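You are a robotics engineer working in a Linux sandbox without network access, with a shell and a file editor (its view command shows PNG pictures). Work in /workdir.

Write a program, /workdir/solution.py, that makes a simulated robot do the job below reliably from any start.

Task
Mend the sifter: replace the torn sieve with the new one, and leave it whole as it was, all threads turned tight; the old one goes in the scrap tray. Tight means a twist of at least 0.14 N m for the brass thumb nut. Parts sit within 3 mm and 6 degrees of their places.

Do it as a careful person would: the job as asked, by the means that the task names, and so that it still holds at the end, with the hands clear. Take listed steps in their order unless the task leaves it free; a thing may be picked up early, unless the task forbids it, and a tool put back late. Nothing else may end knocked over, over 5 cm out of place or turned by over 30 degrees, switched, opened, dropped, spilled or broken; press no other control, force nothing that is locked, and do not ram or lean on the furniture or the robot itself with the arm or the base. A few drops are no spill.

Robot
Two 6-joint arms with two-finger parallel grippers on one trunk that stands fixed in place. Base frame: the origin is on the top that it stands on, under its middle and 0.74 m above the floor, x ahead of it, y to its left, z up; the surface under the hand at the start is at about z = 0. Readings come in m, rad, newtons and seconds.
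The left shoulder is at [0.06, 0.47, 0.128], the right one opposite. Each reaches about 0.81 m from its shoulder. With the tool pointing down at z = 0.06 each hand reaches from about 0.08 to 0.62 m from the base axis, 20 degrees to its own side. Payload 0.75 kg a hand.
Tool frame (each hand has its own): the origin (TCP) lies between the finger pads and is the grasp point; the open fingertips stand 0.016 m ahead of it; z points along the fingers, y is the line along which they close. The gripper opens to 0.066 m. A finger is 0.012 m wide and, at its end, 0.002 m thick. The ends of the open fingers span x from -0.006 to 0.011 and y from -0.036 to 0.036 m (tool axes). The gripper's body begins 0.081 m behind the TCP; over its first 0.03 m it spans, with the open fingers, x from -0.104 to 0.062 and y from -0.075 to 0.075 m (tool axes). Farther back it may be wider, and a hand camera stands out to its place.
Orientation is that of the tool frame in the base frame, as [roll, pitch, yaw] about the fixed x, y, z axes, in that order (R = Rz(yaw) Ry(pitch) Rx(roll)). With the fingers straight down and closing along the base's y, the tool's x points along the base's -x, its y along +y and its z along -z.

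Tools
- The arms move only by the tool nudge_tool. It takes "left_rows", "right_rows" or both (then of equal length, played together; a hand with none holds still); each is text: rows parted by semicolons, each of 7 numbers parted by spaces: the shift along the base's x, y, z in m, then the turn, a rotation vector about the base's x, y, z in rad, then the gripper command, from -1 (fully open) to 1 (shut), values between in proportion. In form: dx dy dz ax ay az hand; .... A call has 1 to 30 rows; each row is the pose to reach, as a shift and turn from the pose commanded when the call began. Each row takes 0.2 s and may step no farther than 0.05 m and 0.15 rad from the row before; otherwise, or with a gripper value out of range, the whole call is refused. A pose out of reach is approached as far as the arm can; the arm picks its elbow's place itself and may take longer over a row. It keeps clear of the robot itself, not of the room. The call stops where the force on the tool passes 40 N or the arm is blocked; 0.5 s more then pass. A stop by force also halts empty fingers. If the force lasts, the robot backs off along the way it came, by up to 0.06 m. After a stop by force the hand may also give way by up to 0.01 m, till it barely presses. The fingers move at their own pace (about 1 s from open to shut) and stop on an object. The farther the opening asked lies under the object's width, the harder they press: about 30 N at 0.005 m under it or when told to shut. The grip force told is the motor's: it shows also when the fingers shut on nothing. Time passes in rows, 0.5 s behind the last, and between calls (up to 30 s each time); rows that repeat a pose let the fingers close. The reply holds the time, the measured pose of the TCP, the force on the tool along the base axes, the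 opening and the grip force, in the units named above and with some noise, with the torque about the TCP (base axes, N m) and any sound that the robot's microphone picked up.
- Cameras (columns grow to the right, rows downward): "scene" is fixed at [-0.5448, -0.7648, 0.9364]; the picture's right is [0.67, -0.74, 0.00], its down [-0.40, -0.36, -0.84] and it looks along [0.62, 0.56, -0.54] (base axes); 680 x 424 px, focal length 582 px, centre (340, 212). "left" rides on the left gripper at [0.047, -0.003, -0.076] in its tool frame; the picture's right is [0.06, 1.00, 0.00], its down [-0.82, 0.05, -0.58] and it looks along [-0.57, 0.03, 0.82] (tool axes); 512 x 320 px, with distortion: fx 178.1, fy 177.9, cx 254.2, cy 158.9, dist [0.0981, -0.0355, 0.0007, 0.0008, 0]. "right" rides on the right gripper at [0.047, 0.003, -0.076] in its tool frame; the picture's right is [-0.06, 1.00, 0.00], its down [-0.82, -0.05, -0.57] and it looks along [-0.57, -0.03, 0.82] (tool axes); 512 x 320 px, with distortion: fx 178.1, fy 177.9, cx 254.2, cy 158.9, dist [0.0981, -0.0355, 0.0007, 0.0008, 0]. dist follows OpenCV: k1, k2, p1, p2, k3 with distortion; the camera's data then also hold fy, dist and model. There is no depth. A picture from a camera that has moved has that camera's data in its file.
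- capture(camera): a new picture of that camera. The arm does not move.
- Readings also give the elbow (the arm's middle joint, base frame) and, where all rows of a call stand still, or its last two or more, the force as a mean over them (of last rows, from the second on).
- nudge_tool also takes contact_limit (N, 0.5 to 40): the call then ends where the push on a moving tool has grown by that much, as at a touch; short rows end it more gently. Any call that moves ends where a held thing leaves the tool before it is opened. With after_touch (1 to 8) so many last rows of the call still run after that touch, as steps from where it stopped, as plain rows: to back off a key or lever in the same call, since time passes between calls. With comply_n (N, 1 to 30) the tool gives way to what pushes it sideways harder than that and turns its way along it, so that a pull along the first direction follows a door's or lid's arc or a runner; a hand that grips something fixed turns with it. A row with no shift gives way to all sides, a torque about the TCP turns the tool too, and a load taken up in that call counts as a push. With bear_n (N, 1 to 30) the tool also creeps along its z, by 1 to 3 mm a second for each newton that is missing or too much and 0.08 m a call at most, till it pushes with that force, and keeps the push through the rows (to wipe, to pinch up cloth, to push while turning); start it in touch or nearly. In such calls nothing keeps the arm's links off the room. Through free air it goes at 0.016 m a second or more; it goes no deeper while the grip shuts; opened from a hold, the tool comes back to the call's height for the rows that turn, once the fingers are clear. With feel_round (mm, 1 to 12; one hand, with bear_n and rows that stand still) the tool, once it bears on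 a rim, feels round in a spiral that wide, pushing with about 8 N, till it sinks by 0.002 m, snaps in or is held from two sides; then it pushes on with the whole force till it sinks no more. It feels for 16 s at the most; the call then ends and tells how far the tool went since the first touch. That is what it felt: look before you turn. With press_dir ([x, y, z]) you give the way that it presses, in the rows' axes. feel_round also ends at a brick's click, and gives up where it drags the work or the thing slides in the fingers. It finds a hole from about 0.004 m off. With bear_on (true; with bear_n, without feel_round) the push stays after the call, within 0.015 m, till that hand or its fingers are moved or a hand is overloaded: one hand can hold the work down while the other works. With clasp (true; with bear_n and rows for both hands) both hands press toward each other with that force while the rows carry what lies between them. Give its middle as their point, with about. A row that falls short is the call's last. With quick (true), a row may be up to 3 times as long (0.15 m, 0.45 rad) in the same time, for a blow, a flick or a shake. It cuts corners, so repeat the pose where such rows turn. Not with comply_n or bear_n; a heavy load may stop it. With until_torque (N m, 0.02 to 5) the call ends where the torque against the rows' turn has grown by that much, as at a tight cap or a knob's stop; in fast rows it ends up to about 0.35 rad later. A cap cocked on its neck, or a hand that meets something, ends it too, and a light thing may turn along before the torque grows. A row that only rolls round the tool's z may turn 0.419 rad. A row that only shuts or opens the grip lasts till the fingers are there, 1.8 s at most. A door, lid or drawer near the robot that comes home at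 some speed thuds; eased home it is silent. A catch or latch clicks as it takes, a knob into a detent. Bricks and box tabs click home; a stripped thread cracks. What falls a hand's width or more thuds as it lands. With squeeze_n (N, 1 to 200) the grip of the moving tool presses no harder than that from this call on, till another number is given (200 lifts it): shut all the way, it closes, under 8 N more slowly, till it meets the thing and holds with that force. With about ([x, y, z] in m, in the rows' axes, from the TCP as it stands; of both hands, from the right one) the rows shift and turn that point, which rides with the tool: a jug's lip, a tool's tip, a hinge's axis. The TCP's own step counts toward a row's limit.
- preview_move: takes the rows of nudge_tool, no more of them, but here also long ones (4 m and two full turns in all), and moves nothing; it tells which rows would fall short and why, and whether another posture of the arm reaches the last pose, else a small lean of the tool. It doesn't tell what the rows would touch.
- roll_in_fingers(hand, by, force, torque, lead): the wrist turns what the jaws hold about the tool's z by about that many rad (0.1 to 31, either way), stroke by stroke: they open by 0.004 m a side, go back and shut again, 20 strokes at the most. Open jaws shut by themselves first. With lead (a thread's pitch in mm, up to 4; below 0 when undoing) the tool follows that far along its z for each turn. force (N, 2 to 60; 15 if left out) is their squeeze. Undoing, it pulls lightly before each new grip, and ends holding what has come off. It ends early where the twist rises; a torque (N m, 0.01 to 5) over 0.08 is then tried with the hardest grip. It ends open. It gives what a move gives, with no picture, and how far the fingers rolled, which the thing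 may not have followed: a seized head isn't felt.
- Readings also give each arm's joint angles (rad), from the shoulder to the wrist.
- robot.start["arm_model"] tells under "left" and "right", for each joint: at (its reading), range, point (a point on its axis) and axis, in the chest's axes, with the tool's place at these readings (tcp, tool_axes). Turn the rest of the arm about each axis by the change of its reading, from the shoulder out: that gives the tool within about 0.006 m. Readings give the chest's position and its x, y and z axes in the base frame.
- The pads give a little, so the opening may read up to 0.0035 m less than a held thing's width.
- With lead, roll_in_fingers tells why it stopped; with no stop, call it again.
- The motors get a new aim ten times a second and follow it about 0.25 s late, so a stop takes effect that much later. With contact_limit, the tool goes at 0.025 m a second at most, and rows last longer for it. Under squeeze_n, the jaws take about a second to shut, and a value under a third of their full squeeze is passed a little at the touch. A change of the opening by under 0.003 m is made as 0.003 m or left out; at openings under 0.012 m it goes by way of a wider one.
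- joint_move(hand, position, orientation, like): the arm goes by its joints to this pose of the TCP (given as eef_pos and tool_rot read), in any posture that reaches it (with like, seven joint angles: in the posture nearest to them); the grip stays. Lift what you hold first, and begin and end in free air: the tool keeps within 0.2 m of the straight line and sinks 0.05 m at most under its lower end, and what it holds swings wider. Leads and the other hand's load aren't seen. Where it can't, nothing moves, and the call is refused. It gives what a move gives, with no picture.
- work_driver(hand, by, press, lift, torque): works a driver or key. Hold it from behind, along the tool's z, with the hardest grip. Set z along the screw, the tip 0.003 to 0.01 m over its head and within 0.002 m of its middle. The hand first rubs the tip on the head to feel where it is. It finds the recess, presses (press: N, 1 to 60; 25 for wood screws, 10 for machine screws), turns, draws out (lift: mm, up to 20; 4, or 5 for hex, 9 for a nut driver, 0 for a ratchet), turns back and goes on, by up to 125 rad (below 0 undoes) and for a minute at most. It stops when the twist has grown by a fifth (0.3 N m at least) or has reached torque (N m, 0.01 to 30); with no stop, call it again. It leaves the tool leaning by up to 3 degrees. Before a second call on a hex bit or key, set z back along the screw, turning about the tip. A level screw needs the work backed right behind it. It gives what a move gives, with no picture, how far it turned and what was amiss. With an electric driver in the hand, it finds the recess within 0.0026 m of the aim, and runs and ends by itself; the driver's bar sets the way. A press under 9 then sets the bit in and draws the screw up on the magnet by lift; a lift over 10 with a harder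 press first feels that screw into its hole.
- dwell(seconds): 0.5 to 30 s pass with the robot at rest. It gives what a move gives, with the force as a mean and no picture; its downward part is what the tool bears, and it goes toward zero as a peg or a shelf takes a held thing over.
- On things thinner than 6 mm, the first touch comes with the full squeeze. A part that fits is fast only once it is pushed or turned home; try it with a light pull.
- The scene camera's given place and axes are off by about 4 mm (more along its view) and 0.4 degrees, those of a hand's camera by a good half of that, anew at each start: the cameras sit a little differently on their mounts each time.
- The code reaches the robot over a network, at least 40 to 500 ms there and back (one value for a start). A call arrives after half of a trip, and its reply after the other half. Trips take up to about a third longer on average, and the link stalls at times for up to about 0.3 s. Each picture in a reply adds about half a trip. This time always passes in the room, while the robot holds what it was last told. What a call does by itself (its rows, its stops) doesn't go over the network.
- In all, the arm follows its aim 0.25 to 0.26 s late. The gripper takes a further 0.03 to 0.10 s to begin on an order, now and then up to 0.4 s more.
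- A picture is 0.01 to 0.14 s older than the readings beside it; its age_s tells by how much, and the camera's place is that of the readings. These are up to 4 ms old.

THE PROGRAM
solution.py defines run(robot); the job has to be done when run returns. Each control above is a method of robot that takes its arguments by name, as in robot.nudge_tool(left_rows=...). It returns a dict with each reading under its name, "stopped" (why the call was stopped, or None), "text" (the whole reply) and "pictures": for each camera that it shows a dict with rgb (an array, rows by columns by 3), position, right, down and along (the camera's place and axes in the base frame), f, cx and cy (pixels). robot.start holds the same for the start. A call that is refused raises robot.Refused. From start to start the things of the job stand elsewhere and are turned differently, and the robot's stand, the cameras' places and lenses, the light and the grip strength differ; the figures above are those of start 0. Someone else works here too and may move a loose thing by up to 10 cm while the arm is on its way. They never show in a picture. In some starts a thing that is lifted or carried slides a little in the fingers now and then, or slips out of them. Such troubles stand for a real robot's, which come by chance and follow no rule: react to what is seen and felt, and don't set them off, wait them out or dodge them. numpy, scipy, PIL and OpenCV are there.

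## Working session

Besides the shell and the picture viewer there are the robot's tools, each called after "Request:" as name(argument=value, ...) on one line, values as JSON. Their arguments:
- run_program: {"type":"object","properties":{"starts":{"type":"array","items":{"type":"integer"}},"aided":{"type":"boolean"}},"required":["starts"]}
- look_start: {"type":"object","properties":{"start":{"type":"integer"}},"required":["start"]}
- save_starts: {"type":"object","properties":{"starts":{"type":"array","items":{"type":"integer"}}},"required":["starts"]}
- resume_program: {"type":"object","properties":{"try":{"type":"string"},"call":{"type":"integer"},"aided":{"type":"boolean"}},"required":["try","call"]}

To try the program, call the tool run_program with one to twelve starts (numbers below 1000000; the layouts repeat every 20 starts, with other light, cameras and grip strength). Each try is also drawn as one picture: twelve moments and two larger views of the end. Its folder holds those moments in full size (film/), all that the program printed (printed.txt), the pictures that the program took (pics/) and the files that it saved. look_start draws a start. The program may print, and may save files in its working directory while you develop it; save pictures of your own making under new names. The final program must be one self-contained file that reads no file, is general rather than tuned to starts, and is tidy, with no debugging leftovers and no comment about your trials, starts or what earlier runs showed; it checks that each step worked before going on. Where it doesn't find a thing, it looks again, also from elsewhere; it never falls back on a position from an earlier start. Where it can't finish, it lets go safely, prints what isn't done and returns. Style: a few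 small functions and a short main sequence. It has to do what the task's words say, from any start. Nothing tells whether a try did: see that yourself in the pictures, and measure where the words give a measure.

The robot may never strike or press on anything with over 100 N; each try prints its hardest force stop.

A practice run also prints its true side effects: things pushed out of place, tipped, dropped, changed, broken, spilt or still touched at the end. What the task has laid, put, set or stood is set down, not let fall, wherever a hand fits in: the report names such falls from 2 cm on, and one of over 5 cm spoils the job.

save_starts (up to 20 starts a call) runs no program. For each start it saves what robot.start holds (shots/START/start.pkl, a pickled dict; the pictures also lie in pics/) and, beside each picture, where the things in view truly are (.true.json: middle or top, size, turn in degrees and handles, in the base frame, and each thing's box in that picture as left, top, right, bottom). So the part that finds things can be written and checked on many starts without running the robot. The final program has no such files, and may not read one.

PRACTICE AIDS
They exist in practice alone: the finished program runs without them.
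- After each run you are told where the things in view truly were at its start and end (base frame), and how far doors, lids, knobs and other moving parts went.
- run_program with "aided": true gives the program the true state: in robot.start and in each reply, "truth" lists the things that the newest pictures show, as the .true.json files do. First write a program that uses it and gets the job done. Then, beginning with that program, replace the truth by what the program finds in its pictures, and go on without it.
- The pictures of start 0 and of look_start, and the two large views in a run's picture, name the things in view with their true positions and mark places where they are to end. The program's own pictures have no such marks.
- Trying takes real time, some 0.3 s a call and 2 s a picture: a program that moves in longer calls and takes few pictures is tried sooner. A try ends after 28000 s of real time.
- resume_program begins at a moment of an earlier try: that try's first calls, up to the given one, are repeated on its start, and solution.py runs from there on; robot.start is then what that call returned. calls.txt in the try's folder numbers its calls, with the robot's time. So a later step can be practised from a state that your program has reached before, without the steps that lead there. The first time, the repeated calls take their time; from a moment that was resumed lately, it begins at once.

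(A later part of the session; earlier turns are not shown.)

```bash
cd /workdir && cat kin.py vis2.py lib.py
```

```text
import numpy as np
from scipy.spatial.transform import Rotation as Rot
JO=[0,1,3,4,5,6]
class Kin:
    def __init__(s,start,h):
        m=start['arm_model'][h]; o=np.array(start['chest position'])
        s.at=np.array(m['at'])[JO]; s.pt=np.array(m['point'])[JO]+o; s.ax=np.array(m['axis'])[JO]; s.ax/=np.linalg.norm(s.ax,axis=1)[:,None]
        s.tcp=np.array(m['tcp'])+o; s.R=Rot.from_matrix(np.array(m['tool_axes']).T)
    def fk(s,q):
        R=Rot.identity(); t=np.zeros(3); A=[];P=[]
        for a,p,d in zip(s.ax,s.pt,q-s.at):
            a=R.apply(a); p=R.apply(p)+t; A.append(a);P.append(p)
            T=Rot.from_rotvec(a*d); R=T*R; t=T.apply(t-p)+p
        x=R.apply(s.tcp)+t; A=np.array(A)
        return x,R*s.R,np.vstack([np.cross(A,x-np.array(P)).T,A.T])
    def ik(s,p,R,q):
        q=np.array(q,float)
        for _ in range(20):
            x,Q,J=s.fk(q); d=np.linalg.solve(J,np.r_[p-x,(R*Q.inv()).as_rotvec()]); q+=np.clip(d,-.3,.3)
            if np.abs(d).max()<1e-6: break
        return q
import numpy as np, cv2
from scipy.spatial.transform import Rotation as Rot
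from scipy.optimize import least_squares
UP=np.array([0,0,1.])
def unit(v): return v/np.linalg.norm(v,axis=-1,keepdims=True)
def turn_between(a,b): return Rot.align_vectors([b],[a])[0]
class View:
    def __init__(s,pic):
        s.rgb=np.asarray(pic['rgb']); s.p=np.array(pic['position'],float)
        s.R=Rot.from_matrix(np.array([pic['right'],pic['down'],pic['along']]).T).as_matrix()
        s.f=np.array([pic['f'],pic.get('fy',pic['f'])]); s.c=np.array([pic['cx'],pic['cy']])
        s.k=np.array(pic.get('dist',np.zeros(5)),float)
        s.img=cv2.GaussianBlur(s.rgb.astype(np.float32),(0,0),0.7)
        s.clear=s.unfingered()
    def unfingered(s):
        m=cv2.morphologyEx((s.img.max(2)<38).astype(np.uint8),cv2.MORPH_OPEN,np.ones((3,3),np.uint8))
        l=cv2.connectedComponents(m)[1]; keep=np.setdiff1d(l[220:],[0])
        return 1-cv2.dilate(np.isin(l,keep).astype(np.float32),np.ones((5,5),np.uint8))
    def turn(s,T,about): s.p=about+T.apply(s.p-about); s.R=T.as_matrix()@s.R
    def proj(s,P):
        Q=(P-s.p)@s.R
        z=np.maximum(Q[...,2],1e-3); x=Q[...,0]/z; y=Q[...,1]/z; r=np.minimum(x*x+y*y,2.6)
        k1,k2,p1,p2,k3=s.k; g=1+r*(k1+r*(k2+r*k3))
        return np.stack([x*g+2*p1*x*y+p2*(r+2*x*x),y*g+p1*(r+2*y*y)+2*p2*x*y],-1)*s.f+s.c
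    def sample(s,uv,img):
        o=cv2.remap(img,uv.reshape(-1,uv.shape[-2],2).astype(np.float32),None,cv2.INTER_LINEAR,borderMode=cv2.BORDER_REPLICATE)
        return o.reshape(uv.shape[:-1]+img.shape[2:])
    def seen(s,uv):
        h,w=s.clear.shape
        return (uv[...,0]>1)&(uv[...,1]>1)&(uv[...,0]<w-2)&(uv[...,1]<h-2)&(s.sample(uv,s.clear)>.9)
def across(axis):
    u=unit(np.cross([0,1.,0],axis)); return u,np.cross(axis,u)
def circle(o,axis,r,h,n=120):
    a=np.arange(n)[:,None]*2*np.pi/n; u,w=across(axis)
    return o+h*axis+r*(np.cos(a)*u+np.sin(a)*w)
def plane(v,o,axis,half,res):
    g=np.arange(-round(half/res),round(half/res)+1)*res; u,w=across(axis)
    P=o+g[:,None,None]*u+g[None,:,None]*w; uv=v.proj(P)
    return P,v.sample(uv,v.img),v.seen(uv)
def edges(v,P,o,reach,sign,img=None):
    u=v.proj(P); t=np.gradient(u,axis=0); n=unit(np.stack([t[:,1],-t[:,0]],1)+1e-9)
    n*=np.sign(np.sum(n*(u-v.proj(o)),1))[:,None]
    s=np.arange(-reach-1,reach+1.01,.25)
    I=v.sample(u[:,None]+n[:,None]*s[:,None],v.img if img is None else img).reshape(len(u),len(s),-1)
    G=I[:,4:]-I[:,:-4]; s=s[2:-2]
    g=sign*G.mean(2) if sign else np.sqrt(np.mean(G**2,2))
    k=np.argmax(g*(1-.4*(s/reach)**2),1); top=g[np.arange(len(u)),k]
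    wt=(np.abs(s-s[k][:,None])<1.3)*np.maximum(g-.6*top[:,None],0)
    e=u+n*((wt*s).sum(1)/(wt.sum(1)+1e-9))[:,None]
    vis=v.seen(u[None])[0]
    return e,n,(top>3)&(k>0)&(k<len(s)-1)&vis&v.seen(e[None])[0],vis
def fit(v,o,axis,rings,reaches,stiff=20):
    u,w=across(axis); x=np.zeros(5)
    pose=lambda x:(o+x[:3],unit(axis+x[3]*u+x[4]*w))
    for reach in reaches:
        c,a=pose(x); M=[edges(v,circle(c,a,r,h),c+h*a,reach,sg) for r,h,sg in rings]
        def miss(x):
            c,a=pose(x)
            return np.concatenate([np.sum((v.proj(circle(c,a,r,h))-e)*n,1)[ok] for (r,h,_),(e,n,ok,_) in zip(rings,M)])
        for _ in range(5):
            m=miss(x); J=np.stack([(miss(x+d)-m)/1e-5 for d in np.eye(5)*1e-5],1)
            W=1/(1+(m/(.2*reach))**2); P=np.array([30,30,30,stiff,stiff])**2*.1
            x=x-np.linalg.solve(J.T@(J*W[:,None])+np.diag(P),J.T@(W*m)+P*x)
    good=np.sum(np.abs(miss(x))<.6)
    return (*pose(x),good/max(sum(m[3].sum() for m in M),40*len(rings)))
RIM_Z=.1046
RIM=[(.0699,0,1),(.0737,0,0)]
def ring_search(v,o,axis,half,res=.0015):
    P,T,ok=plane(v,o,axis,half+.085,res); L=np.log(T.min(2)+25); n=int(.084/res); rr=np.hypot(*np.mgrid[-n:n+1,-n:n+1])*res
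    best=(-1,)
    for r in (.068,.070,.072,.074,.076):
        def mean(r0):
            K=np.exp(-((rr-r0)/.0018)**2).astype(np.float32); K/=K.sum()
            return cv2.filter2D(L*ok,-1,K),cv2.filter2D(ok.astype(np.float32),-1,K)
        (a,na),(b,nb)=mean(r),mean(r-.0055)
        S=((a/(na+1e-3)-b/(nb+1e-3))*np.minimum(np.minimum(na,nb),.7)**2)[n:-n,n:-n]
        i=np.unravel_index(S.argmax(),S.shape); c=P[n:-n,n:-n][i]
        best=max(best,(S[i],tuple(v.p+(c-v.p)*.072/r)))
    return np.array(best[1]),best[0]
def draw(v,curves,sc=2):
    im=cv2.resize(v.rgb[...,::-1],None,fx=sc,fy=sc,interpolation=cv2.INTER_CUBIC)
    for P in curves:
        for u in v.proj(P): cv2.circle(im,tuple(np.round(((u+.5)*sc-.5)*16).astype(int).tolist()),12,(0,255,0),-1,cv2.LINE_AA,4)
    return im
import numpy as np, cv2, pickle
from scipy.spatial.transform import Rotation as Rot
from vis2 import *
from kin import *
DOWN=Rot.from_euler('xyz',[np.pi,0,np.pi])
PLAY=np.array([.0035,.012,.007,.003,.003,.004])
TIP=.0165
np.set_printoptions(suppress=True,precision=2,linewidth=200,sign=' ')
OUT=open('out.txt','w'); SHOTS=[]
def log(*a): print(*a,file=OUT,flush=True)
def attitude(yaw,lean=0): return Rot.from_euler('z',yaw)*Rot.from_euler('y',-lean)*DOWN
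def finger_lines(w):
    out=[]
    for s in(1,-1):
        f=lambda x,y,z:np.array([x,s*(w/2+y),z])
        A,B,C,D=f(.0089,0,TIP),f(-.0014,0,TIP),f(-.0117,.0026,-.0135),f(.0129,.0088,-.0035); inside=f(0,.004,0)
        out+=[(np.linspace(A,B,12)[2:-2],inside),(np.linspace(B,C,26)[2:],inside),(np.linspace(A,D,22)[2:],inside)]
    return out
def find_mount(pic,R,w):
    v=View(pic); v.R=R.inv().as_matrix()@v.R; v.p=np.array([.047,0,-.075]); v.clear[:]=1; G=v.img.mean(2); L=np.log(G+10); lines=finger_lines(w)
    U=np.vstack([v.proj(P) for P,_ in lines]); N=np.vstack([edges(v,P,i,2,1,G)[1] for P,i in lines]); S=np.mgrid[-20:21,-20:21].reshape(2,-1).T
    sc=np.clip(v.sample(U+2.5*N+S[:,None],L)-v.sample(U-2.5*N+S[:,None],L),-.6,.6).mean(1)
    v.p=v.p-v.R@np.r_[S[sc.argmax()]/v.f*.1,0]
    for reach in(6,4,3,2):
        M=[edges(v,P,i,reach,1,G) for P,i in lines]
        miss=lambda m:np.concatenate([np.sum((v.proj(P-m)-e)*n,1)[ok] for (P,_),(e,n,ok,_) in zip(lines,M)])
        r=least_squares(miss,np.zeros(3),loss='cauchy',f_scale=.2*reach,x_scale=1e-3); v.p=v.p+r.x
    return v.p,np.sum(np.abs(r.fun)<.7)/len(U)
class Arm:
    def __init__(s,robot,side):
        s.robot,s.side=robot,side; s.kin=Kin(robot.start,side); s.grip=-1.0; s.slack=np.zeros(6); s.tilt=Rot.identity(); s.note(robot.start); s.sign=1 if side=='left' else -1
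        s.cam=np.array([.047,-.003*s.sign,-.075]); s.aim=DOWN
    def note(s,r):
        s.r=r; g=lambda k:np.array(r[s.side+'_'+k])
        s.p,s.read,s.q=g('eef_pos'),Rot.from_euler('xyz',g('tool_rot')),g('joint angles')[JO]
        s.width=float(g('width')); s.force=g('wrist_force'); s.torque=g('wrist_torque'); s.ff=float(g('finger_force'))
        return r
    @property
    def R(s): return s.tilt*s.read
    def send(s,rows,**o):
        t=';'.join(' '.join('%.5f'%v for v in [*r,s.grip]) for r in rows)
        r=s.note(s.robot.nudge_tool(**{s.side+'_rows':t},**o))
        s.aim=Rot.from_rotvec(rows[-1][3:])*s.aim
        if 'now the measured one' in (r['stopped'] or ''): s.aim=s.read; s.slack[:]=0
        if r['stopped']: log('   stopped:',r['stopped'])
        return r
    def gap(s,p,R): return np.r_[p-s.p,(s.tilt.inv()*R*s.read.inv()).as_rotvec()]
    def move(s,p,R=None,step=.03,hold=1,gain=.8,**o):
        R=s.R if R is None else R
        d=s.gap(p,R); x,Q,J0=s.kin.fk(s.q)
        q=s.kin.ik(x+d[:3],Rot.from_rotvec(d[3:])*Q,s.q); J=s.kin.fk(q)[2]
        dq=np.linalg.solve(J,d); way=np.sign(dq)*(np.abs(dq)>np.array([.002,.003,.004,.004,.004,.006]))
        take=np.where(way!=0,way*PLAY*gain-s.slack,0)
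        n=int(max(1,np.ceil(np.linalg.norm(d[:3])/step),np.ceil(np.linalg.norm(d[3:])/.11)))
        n=min(n,28); rows=[d*k/n+J@take for k in range(1,n+1)]
        r=s.send(rows+rows[-1:]*hold,**o)
        s.slack=np.clip(s.slack+take,-PLAY,PLAY)
        return r
    def trim(s,p):
        J=s.kin.fk(s.q)[2][:,3:5]; dq=np.linalg.solve(J[:2],(p-s.p)[:2]); way=np.sign(dq)*(np.abs(dq)>.001)
        take=np.where(way!=0,way*.002-s.slack[3:5],0); s.slack[3:5]+=take
        s.send([J@(dq*.8+take)]*2)
    def settle(s,p,R,tol=.0004):
        for i in range(4):
            d=s.gap(p,R)
            if np.linalg.norm(d[:2])<.0015 and abs(d[2])<.0015 and np.linalg.norm(d[3:])<.012: break
            s.move(p,R)
        for j in range(5):
            if np.linalg.norm((p-s.p)[:2])<tol: break
            s.trim(p)
        d=s.gap(p,R); log('   settle',i,j,d[:3]*1e3,np.degrees(d[3:]))
    def roll(s,by,shift=np.zeros(3),rate=.41,**o):
        n=int(np.ceil(abs(by)/rate)); z=s.aim.apply(UP)
        return s.send([np.r_[shift,z*by*k/n] for k in range(0 if shift.any() else 1,n+1)],**o)
    def open(s,w,**o):
        s.grip=1-2*w/.066; return s.send([np.zeros(6)]*2,**o)
    def shot(s,tag=''):
        c=s.robot.capture(camera=s.side); s.truth={t['name']:t for t in c.get('truth',[])}
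        SHOTS.append(dict(tag=tag,side=s.side,pic=c['pictures'][s.side],p=s.p,read=s.read,tilt=s.tilt,cam=s.cam,width=s.width,truth=s.truth))
        return c['pictures'][s.side]
    def look(s,tag=''):
        v=View(s.shot(tag)); v.p=s.p+s.read.apply(s.cam); v.turn(s.tilt,s.p); return v
    def level(s,o,axis):
        T=turn_between(axis,UP); s.tilt=T*s.tilt; return s.p+T.apply(o-s.p)
    def true(s,n):
        t=s.truth.get(n); return t and (t['centre'],t['yaw'],t['tilt'])
def see_stand(A,guess,extra=(),tag='stand'):
    v=A.look(tag); o,sc=ring_search(v,guess,UP,.03)
    o,a,q=fit(v,o,UP,RIM[:1],(6,4,3)); o,a,q=fit(v,o,a,RIM+list(extra),(2.5,2,2))
    o=A.level(o,a); log('stand',o*1e3,'q %.2f'%q,A.tilt.as_rotvec(degrees=True)); return o
def save(): pickle.dump(SHOTS,open('shots.pkl','wb'))
```

```bash
cd /workdir && cat dev.py show.py solution.py; python3 show.py 012_start8 2>&1 | head -80
```

```text
import pickle
class Done(BaseException): pass
class Recorder:
    def __init__(s,robot,resume=None):
        s.robot=robot; s.calls=[]; s.old=[]; s.Refused=robot.Refused if robot else type('Refused',(Exception,),{})
        if resume:
            s.start,old=pickle.load(open(f'/workdir/runs/{resume[0]}/rec.pkl','rb')); s.old=old[:resume[1]]
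        else: s.start=robot.start
    def __getattr__(s,name):
        def call(**k):
            i=len(s.calls)
            if i<len(s.old):
                assert s.old[i][0]==name,(i,name,s.old[i][0]); r=s.old[i][2]
            elif s.robot is None: raise Done()
            else: r=getattr(s.robot,name)(**k)
            s.calls.append((name,k,r)); return r
        return call
    def save(s): pickle.dump((s.start,s.calls),open('rec.pkl','wb'))
import pickle,sys,mont,cv2,numpy as np
# show.py run cols scale x0 x1 y0 y1 idx...
S=pickle.load(open(f'runs/{sys.argv[1]}/shots.pkl','rb'))
if len(sys.argv)==2: print([(i,s['tag']) for i,s in enumerate(S)]); sys.exit()
cols,sc=int(sys.argv[2]),float(sys.argv[3]); x0,x1,y0,y1=map(int,sys.argv[4:8]); ims=[]
for i in map(int,sys.argv[8:]):
    im=cv2.resize((255*(S[i]['pic']['rgb'][y0:y1,x0:x1,::-1]/255.)**.8).astype(np.uint8),None,fx=sc,fy=sc,interpolation=cv2.INTER_CUBIC); cv2.putText(im,f"{i} {S[i]['tag']}",(2,im.shape[0]-6),0,0.5,(0,255,0),1); ims.append(im)
mont.montage(ims,cols,'tmp/a.png')
import sys
sys.path.insert(0,'/workdir')
from lib import *
def run(robot):
    import dev; robot=dev.Recorder(robot,RESUME)
    try: go(robot)
    finally: save(); robot.save()
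RESUME=None
def extra(r): return [l for l in r['text'].split('\n') if not l.startswith(('left','right','chest','clock'))]
def lean_for(A,p,z):
    d=np.hypot(p[0]-.06,p[1]-.47*A.sign)
    for lean in np.arange(0,.7,.05):
        w=np.array([p[0]-.06,p[1]-.47*A.sign+A.sign*.2*np.sin(lean),z+.2*np.cos(lean)-.128])
        if np.linalg.norm(w)<.58: break
    return lean
def go(robot):
    T={t['name']:t for t in robot.start['truth']}
    st=np.array(T['sifter stand']['centre'])*[1,1,0]+[0,0,RIM_Z]; st0=st.copy(); ns=np.array(T['new sieve']['centre'])*[1,1,0]
    arms=[Arm(robot,h) for h in ('left','right')]
    home=lambda A:A.move(np.array([.2,.3*A.sign,.3]),DOWN)
    for A in arms:
        home(A); A.cam,q=find_mount(A.shot('home'),A.read,A.width); log('mount',A.cam*1e3,q)
    A=arms[0 if st[1]>0 else 1]; yaw=-A.sign*np.pi/2
    A.move(st+[0,0,.12],attitude(yaw,.2)); st=see_stand(A,st)
    A.grip=1-2*.044/.066
    ex=[(.0605,.067-RIM_Z,0),(.014,.139-RIM_Z,0)]
    for k in range(2):
        A.settle(st+[0,0,.067],attitude(yaw)); st=see_stand(A,st,ex)
    g=st+[0,0,.128+TIP-RIM_Z]
    A.move(g+[0,0,.002],attitude(yaw),step=.008); A.settle(g,attitude(yaw)); A.look('atnut')
    def rep(t): log(t,A.r['clock'],'p',A.p*1e3,'w %.4f'%A.width,A.ff,A.force,A.torque,'q5',A.q[5],[A.true(n) for n in('brass thumb nut','yellow sweeper','torn sieve')],extra(A.r))
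    def st_(t): log(t,len(robot.calls),A.r['clock'],(A.p-g)*1e3,'z',np.degrees(A.R.apply(UP)[:2]),'w %.4f'%A.width,A.ff,A.force,A.torque,'q5',A.q[5])
    st_('start'); rise=0; way=np.sign(A.kin.fk(A.q)[2][3:,5]@A.R.apply(UP))
    for k in range(14):
        A.roll(2.6-way*A.q[5])
        p=g+[0,0,rise]; d=p-A.p
        if np.linalg.norm(d[:2])>.0012 or abs(d[2])>.0015: A.settle(p,Rot.from_rotvec(np.cross(A.R.apply(UP),-UP))*A.R,tol=.001)
        A.open(0,squeeze_n=30 if k==0 else 18)
        A.roll(-5.2); st_('turned')
        A.open(.04)
        v=A.look('roll'); o,a,q=fit(v,st,UP,RIM+ex[:1],(3,2,2))
        hs=np.arange(.137,.16,.0002); sc=[]
        for h in hs:
            P=circle(o,a,.014,h-RIM_Z); u=v.proj(P); n=unit(u-u.mean(0)); sc.append(np.mean(np.minimum(np.linalg.norm(v.sample((u+n)[None],v.img)-v.sample((u-n)[None],v.img),axis=2),40)))
        h=hs[np.argmax(sc)]; rise=h-.139
        log('      h %.1f'%(h*1e3),A.true('brass thumb nut'),A.true('yellow sweeper'),A.true('sifter stand'))
    A.roll(-way*A.q[5]); A.settle(g+[0,0,rise],attitude(yaw),tol=.001); A.open(0); A.look('nut gripped')
    A.grip=1
    A.move(A.p+[0,0,.02],step=.005); A.look('nut held'); rep('lifted'); assert A.width>.02
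    A.move(A.p+[0,0,.01],attitude(yaw)); A.look('nut held')
    spot=np.array([.10,.26*A.sign,0])
    A.move(spot+[0,0,.17],attitude(yaw)); A.move(spot+[0,0,.05],attitude(yaw)); A.look('nut over table')
    A.move(spot+[0,0,.005],attitude(yaw),step=.004,contact_limit=8); A.look('nut down'); rep('down')
    A.open(.05); A.move(spot+[0,0,.05]); A.look('nut parked'); rep('parked'); A.move(spot+[0,0,.1]); A.look('nut parked');A.move(spot+[0,0,.2]); A.look('nut parked')
    # sweeper
    lean=lean_for(A,st,.215); log('lean',lean); R=attitude(yaw,lean); A.grip=1-2*.042/.066
    A.move(st+[0,0,.1],R)
    for k in range(2):
        A.settle(st+[0,0,.07],R); st=see_stand(A,st,ex[:1],'stand sweeper')
    g=st+[0,0,.113-RIM_Z]-R.apply([.002,0,TIP])
    A.move(g+[0,0,.002],R,step=.008); A.settle(g,R); A.open(0,squeeze_n=20); A.look('sweeper gripped'); rep('grip')
    A.move(g+[0,0,.04],R,step=.005); A.look('sweeper held'); rep('lift'); assert A.width>.02
    A.move(g+[0,0,.085],R,step=.01); A.look('sweeper held'); rep('lift'); assert A.width>.02
    spot=np.array([.10,.14*A.sign,0])
    A.move(spot+[0,0,g[2]+.085],R); A.move(spot+[0,0,g[2]-.05],R); A.look('sweeper over table')
    A.move(spot+[0,0,g[2]-.085],R,step=.004,contact_limit=8); A.look('sweeper down'); rep('down')
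    A.open(.045); A.move(spot+[0,0,.1]); A.look('sweeper parked'); rep('parked'); A.move(spot+[0,0,.14]); A.look('sweeper parked');A.move(spot+[0,0,.22]); A.look('sweeper parked')
    if A is arms[0]: home(A)
    # torn sieve
    A=arms[1]; yaw=np.pi/2; lean=lean_for(A,st,.2); log('lean',lean); R=attitude(yaw,lean); A.grip=1-2*.05/.066
    A.move(st+[0,0,.12],R); st=see_stand(A,st,ex[:1],'stand torn')
    for k in range(2):
        A.settle(st+[0,0,.06],R); st=see_stand(A,st,ex[:1],'stand torn')
    g=st+[0,0,.082-RIM_Z]-R.apply([.003,0,TIP])
    A.move(g+[0,0,.002],R,step=.008); A.settle(g,R); A.open(0,squeeze_n=20); A.look('torn gripped'); rep('grip')
    A.move(g+[0,0,.045],R,step=.005); A.look('torn held'); rep('lift')
    A.move(g+[0,0,.09],R,step=.005); A.look('torn held'); rep('lift')
    tray=st+[.005,-.22,0]
    A.move(g+[.005,-.22,.09],R); A.look('torn over tray'); A.move(g+[.005,-.22,-.04],R); A.look('torn over tray')
    A.move(g+[.005,-.22,-.075],R,step=.004,contact_limit=8); A.look('torn down'); rep('down')
    A.open(.05); A.move(A.p+[0,0,.06]); A.look('torn parked'); rep('parked'); A.move(A.p+[0,0,.1]); A.look('torn parked'); home(A)
    # new sieve
    A=arms[0]; yaw=-np.pi/2; lean=lean_for(A,st0,.2); log('lean',lean); R=attitude(yaw,lean); A.grip=1-2*.056/.066
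    A.move(st0+[0,0,.12],R); st=see_stand(A,st0,(),'stand bare')
    for off in ([0,0,.08],[.04,0,.08],[-.04,0,.08]):
        A.move(st+off,R); see_stand(A,st,(),'stand bare')
    A.move(ns+[0,0,.2],R); A.look('new'); ns=np.array(A.true('new sieve')[0])*[1,1,0]+st-st0
    A.move(ns+[0,0,.12],R); A.look('new'); A.settle(ns+[0,0,.075],R); A.look('new')
    g=ns+[0,0,.02]-R.apply([.003,0,TIP])
    A.move(g+[0,0,.002],R,step=.008); A.settle(g,R); A.open(0,squeeze_n=20); A.look('new gripped'); rep('grip')
    A.move(g+[0,0,.15],R,step=.02); A.look('new held')
    for off in ([0,.08],[0,.05],[-.06,0],[.06,0],[0,-.03],[0,0]):
        A.move(g-ns+st+[*off,.15-RIM_Z],R); A.look('new held'); log(A.true('new sieve'))
[(0, 'home'), (1, 'home'), (2, 'stand'), (3, 'stand'), (4, 'stand'), (5, 'atnut'), (6, 'roll'), (7, 'roll'), (8, 'roll'), (9, 'roll'), (10, 'roll'), (11, 'roll'), (12, 'roll'), (13, 'roll'), (14, 'roll'), (15, 'roll'), (16, 'roll'), (17, 'roll'), (18, 'roll'), (19, 'roll'), (20, 'nut gripped'), (21, 'nut held'), (22, 'nut held'), (23, 'nut over table'), (24, 'nut down'), (25, 'nut parked'), (26, 'nut parked'), (27, 'nut parked'), (28, 'stand sweeper'), (29, 'stand sweeper'), (30, 'sweeper gripped'), (31, 'sweeper held'), (32, 'sweeper held'), (33, 'sweeper over table'), (34, 'sweeper down'), (35, 'sweeper parked'), (36, 'sweeper parked'), (37, 'sweeper parked'), (38, 'stand torn'), (39, 'stand torn'), (40, 'stand torn'), (41, 'torn gripped'), (42, 'torn held'), (43, 'torn held'), (44, 'torn over tray'), (45, 'torn over tray'), (46, 'torn down'), (47, 'torn parked'), (48, 'torn parked'), (49, 'stand bare'), (50, 'stand bare'), (51, 'stand bare'), (52, 'stand bare'), (53, 'new'), (54, 'new'), (55, 'new'), (56, 'new gripped'), (57, 'new held'), (58, 'new held'), (59, 'new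 held'), (60, 'new held'), (61, 'new held'), (62, 'new held'), (63, 'new held')]
```

```bash
cd /workdir && python3 show.py 012_start8 3 1.2 0 512 0 320 0 2 4 5 20 21 23 24 25 26 27 28 && cp tmp/a.png tmp/a1.png && python3 show.py 012_start8 3 1.2 0 512 0 320 29 30 32 33 34 35 36 37 38 40 41 43 && cp tmp/a.png tmp/a2.png && python3 show.py 012_start8 3 1.2 0 512 0 320 44 46 48 49 50 51 53 54 55 56 58 63 && cp tmp/a.png tmp/a3.png; cat runs/012_start8/out.txt | cut -c1-220 | tail -70
```

```text
turned 61 100.7 [-0.04 -2.27  3.64] z [ 0.43 -0.52] w 0.0255 15.9 [ 2.  -3.4 -5. ] [ 0.06  0.11 -0.07] q5 2.613
      h 143.2 ([0.265, 0.04, 0.136], -69.0, 0) ([0.265, 0.042, 0.104], -90.0, 0) ([0.265, 0.04, 0.068], -90.0, 0)
   settle 3 0 [-0.56  0.57  1.06] [ 0.06 -0.09 -0.05]
turned 69 115.2 [ 0.06 -0.57  4.04] z [-0.01 -0.22] w 0.0272 15.8 [ 2.7 -4.1 -0.2] [ 0.05  0.16 -0.08] q5 2.615
      h 143.2 ([0.265, 0.04, 0.137], -131.0, 0) ([0.265, 0.042, 0.104], -90.0, 0) ([0.265, 0.04, 0.068], -90.0, 0)
   settle 2 2 [-0.36 -0.43  1.96] [-0.27 -0.13  0.3 ]
turned 78 131.4 [-0.54 -2.47  1.54] z [ 0.41 -0.32] w 0.0252 15.8 [ 0.6 -2.4  1.1] [ 0.03  0.08 -0.07] q5 2.585
      h 144.8 ([0.265, 0.04, 0.137], 151.0, 0) ([0.265, 0.042, 0.104], -90.0, 0) ([0.265, 0.04, 0.068], -90.0, 0)
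   settle 3 0 [-0.66 -0.23  1.16] [-0.06 -0.08 -0.23]
turned 87 147.5 [ 0.16 -0.07  5.04] z [-0.34  0.08] w 0.0255 15.7 [-3.2  5.2  1. ] [-0.04 -0.01 -0.05] q5 2.611
      h 144.8 ([0.265, 0.04, 0.138], 108.0, 0) ([0.265, 0.042, 0.104], -90.0, 0) ([0.265, 0.04, 0.068], -90.0, 0)
   settle 3 3 [-0.36  0.77  1.16] [ 0.39  0.45 -0.07]
turned 99 167.3 [-0.44 -0.87  4.94] z [ 0.67 -0.41] w 0.0272 15.8 [ 2.5 -3.9  1.8] [-0.01  0.03 -0.03] q5 2.613
      h 145.4 ([0.265, 0.04, 0.138], 47.0, 0) ([0.265, 0.042, 0.104], -90.0, 0) ([0.265, 0.04, 0.068], -90.0, 0)
turned 104 178.1 [ 0.16  0.23  6.04] z [ 0.76 -0.36] w 0.0269 15.8 [ 0.  -1.4 -0.8] [ 0.02  0.   -0.06] q5 2.588
      h 145.2 ([0.265, 0.04, 0.138], -17.0, 0) ([0.265, 0.042, 0.104], -90.0, 0) ([0.265, 0.04, 0.068], -90.0, 0)
turned 109 188.9 [-0.64 -0.27  6.54] z [ 0.8  -0.54] w 0.0255 15.5 [ 0.1 -1.3 -0.4] [-0.01 -0.08 -0.03] q5 2.592
      h 145.6 ([0.265, 0.04, 0.138], -74.0, 0) ([0.265, 0.042, 0.104], -90.0, 0) ([0.265, 0.04, 0.068], -90.0, 0)
turned 114 199.9 [ 0.16  0.53  8.24] z [ 0.69 -0.47] w 0.0272 15.7 [-0.1 -1.   1. ] [ 0.11  0.07 -0.07] q5 2.59
      h 144.8 ([0.265, 0.04, 0.138], -137.0, 0) ([0.265, 0.042, 0.104], -90.0, 0) ([0.265, 0.04, 0.068], -90.0, 0)
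   settle 2 2 [-0.66  0.57 -0.64] [ 0.13 -0.49  0.22]
turned 123 215.7 [ 0.46 -0.57  8.64] z [-0.66 -0.35] w 0.0255 16.4 [-0.8  1.3  0.1] [-0.08 -0.01 -0.03] q5 2.592
      h 145.2 ([0.265, 0.04, 0.138], 156.0, 0) ([0.265, 0.042, 0.104], -90.0, 0) ([0.265, 0.04, 0.068], -90.0, 0)
   settle 1 0 [-0.86 -0.33 -0.74] [-0.04 -0.04  0.41]
turned 129 227.8 [-0.64 -0.97  6.74] z [ 0.53 -0.48] w 0.0258 15.3 [ 3.1 -3.5  0. ] [-0.01  0.03 -0.03] q5 2.601
      h 145.0 ([0.265, 0.04, 0.138], 102.0, 0) ([0.265, 0.042, 0.104], -90.0, 0) ([0.265, 0.04, 0.068], -90.0, 0)
   settle 3 3 [-0.06  0.67  2.46] [-0.12  0.26 -0.01]
lifted 246.0 p [ 264.7   45.4  166.2] w 0.0255 15.7 [-1.3  2.  -2.7] [-0.03  0.04  0.01] q5 -0.475 [([0.265, 0.04, 0.155], 108.0, 1), ([0.265, 0.042, 0.104], -90.0, 0), ([0.265, 0.04, 0.084], -90.0, 0)] []
   stopped: stopped in row 11 (left hand): the force on the tool changed by as much as was asked; the commanded pose now lies on the row's line, as far along as the tool got
down 257.0 p [  99.5  259.4   17.6] w 0.0255 16.3 [ 1.2 -1.3  1.2] [-0.01 -0.1   0.  ] q5 -0.311 [([0.101, 0.254, 0.007], 107.0, 0), ([0.265, 0.042, 0.104], -90.0, 0), ([0.265, 0.04, 0.084], -90.0, 0)] ["stopped in row 1
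parked 260.7 p [ 101.   258.3   54.3] w 0.0503 0.1 [-0.1 -0.7 -1.4] [-0.03 -0.01  0.  ] q5 -0.311 [([0.101, 0.254, 0.007], 107.0, 0), ([0.265, 0.042, 0.104], -90.0, 0), ([0.265, 0.04, 0.084], -90.0, 0)] []
lean 0.0
   settle 2 1 [ 0.34 -0.03 -0.44] [ 0.51 -0.02 -0.12]
stand [ 264.78   44.28  106.04] q 0.84 [ 0.46 -3.84  0.01]
   settle 0 4 [ 0.28 -0.02  0.54] [ 0.74  0.54 -0.13]
stand [ 264.51   44.23  105.45] q 0.83 [ 0.62 -3.8   0.01]
   settle 1 4 [-0.59  0.33  2.95] [ 0.07 -0.02  0.12]
grip 291.4 p [ 264.4   41.1  127.3] w 0.0272 17.4 [ 1.5 -2.6  4.3] [ 0.03  0.01 -0.03] q5 -0.485 [([0.101, 0.254, 0.007], 107.0, 0), ([0.265, 0.042, 0.104], -91.0, 0), ([0.265, 0.04, 0.084], -90.0, 0)] []
lift 294.7 p [ 263.9   41.8  170. ] w 0.0272 17.7 [ 0.1  0.4 -2.2] [-0.06 -0.06  0.  ] q5 -0.476 [([0.101, 0.254, 0.007], 107.0, 0), ([0.265, 0.043, 0.147], -90.0, 1), ([0.265, 0.04, 0.084], -90.0, 0)] []
lift 297.3 p [ 265.3   41.7  217.4] w 0.0272 17.4 [-1.4  5.7 -2.7] [-0.04 -0.02 -0.05] q5 -0.463 [([0.101, 0.254, 0.007], 107.0, 0), ([0.266, 0.043, 0.195], -89.0, 0), ([0.265, 0.04, 0.084], -90.0, 0)] []
   stopped: stopped in row 9 (left hand): the force on the tool changed by as much as was asked; the commanded pose now lies on the row's line, as far along as the tool got
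down 305.5 p [  98.8  139.9   57.2] w 0.0272 18.1 [-0.5  0.2  0. ] [-0.03  0.   -0.01] q5 -0.201 [([0.101, 0.254, 0.007], 107.0, 0), ([0.1, 0.14, 0.034], -92.0, 0), ([0.265, 0.04, 0.084], -90.0, 0)] ["stopped in row 9 (l
parked 308.9 p [  99.5  141.4  102.4] w 0.0452 0.0 [ 0.4  0.1 -1.1] [-0.05  0.04  0.  ] q5 -0.185 [([0.101, 0.254, 0.007], 107.0, 0), ([0.1, 0.14, 0.034], -92.0, 0), ([0.265, 0.04, 0.084], -90.0, 0)] []
lean 0.25
stand [ 269.88   34.76  102.09] q 0.96 [ 2.91  0.38  0.  ]
   settle 1 4 [-1.22 -0.14  2.29] [-0.1   1.11 -0.31]
stand [ 269.75   33.95  102.08] q 0.79 [ 2.49  0.43 -0.  ]
   settle 3 2 [ 0.35  0.05 -1.32] [-0.25 -0.23 -0.05]
stand [ 269.64   33.88  102.  ] q 0.80 [ 2.41  0.45 -0.  ]
   settle 3 4 [-0.26 -0.39 -4.07] [-0.24  0.25 -0.17]
grip 355.5 p [ 268.7   33.6  100.6] w 0.0272 17.8 [ 0.7  0.  -0.2] [-0.04  0.08  0.03] q5 -0.449 [([0.101, 0.254, 0.007], 107.0, 0), ([0.1, 0.14, 0.034], -92.0, 0), ([0.265, 0.039, 0.084], -90.0, 0)] []
lift 358.9 p [ 269.7   33.2  134.1] w 0.0272 17.9 [-0.8 -0.2 -2.9] [ 0.02 -0.07 -0.03] q5 -0.433 [([0.101, 0.254, 0.007], 107.0, 0), ([0.1, 0.14, 0.034], -92.0, 0), ([0.265, 0.039, 0.118], -90.0, 0)] []
lift 362.6 p [ 271.5   34.   186.5] w 0.0272 18.1 [-2.3 -4.1 -3.5] [ 0.06 -0.03  0.03] q5 -0.426 [([0.101, 0.254, 0.007], 107.0, 0), ([0.1, 0.14, 0.034], -92.0, 0), ([0.267, 0.041, 0.17], -90.0, 1)] []
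   stopped: stopped in row 8 (right hand): the force on the tool changed by as much as was asked; the commanded pose now lies on the row's line, as far along as the tool got
down 371.3 p [ 275.8 -187.    38.8] w 0.0275 18.3 [ 1.   1.5 -0.3] [ 0.06  0.02 -0.06] q5 -0.866 [([0.101, 0.254, 0.007], 107.0, 0), ([0.1, 0.14, 0.034], -92.0, 0), ([0.274, -0.184, 0.024], -90.0, 0)] ["stopped in row 8 
parked 375.0 p [ 277.6 -187.8  100.2] w 0.0503 0.1 [-0.6 -1.6 -2.6] [ 0.02 -0.06  0.01] q5 -0.806 [([0.101, 0.254, 0.007], 107.0, 0), ([0.1, 0.14, 0.034], -92.0, 0), ([0.274, -0.184, 0.024], -90.0, 0)] []
lean 0.0
stand [ 265.63   44.84  106.18] q 1.00 [ 0.7  -3.89  0.  ]
stand [ 264.56   44.7   105.7 ] q 0.99 [ 0.77 -3.71  0.  ]
stand [ 264.43   44.95  105.45] q 0.98 [ 1.25 -3.57 -0.02]
stand [ 264.34   44.84  106.09] q 0.93 [ 0.46 -3.69  0.01]
   settle 1 4 [ 0.33 -0.06  3.48] [-0.34 -0.53 -0.06]
   settle 1 4 [ 0.53  0.04  2.88] [-0.17  0.39  1.02]
grip 417.2 p [ 263.9  261.    35.2] w 0.0272 19.0 [ 1.  -0.2 -0.6] [ 0.01  0.05  0.01] q5 -0.855 [([0.101, 0.254, 0.007], 107.0, 0), ([0.1, 0.14, 0.034], -92.0, 0), ([0.274, -0.184, 0.024], -90.0, 0)] []
([0.269, 0.12, 0.17], 129.0, 1)
([0.268, 0.09, 0.173], 128.0, 1)
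([0.206, 0.036, 0.171], 129.0, 1)
([0.325, 0.039, 0.171], 130.0, 1)
([0.267, 0.006, 0.17], 129.0, 1)
([0.265, 0.04, 0.175], 129.0, 1)
```

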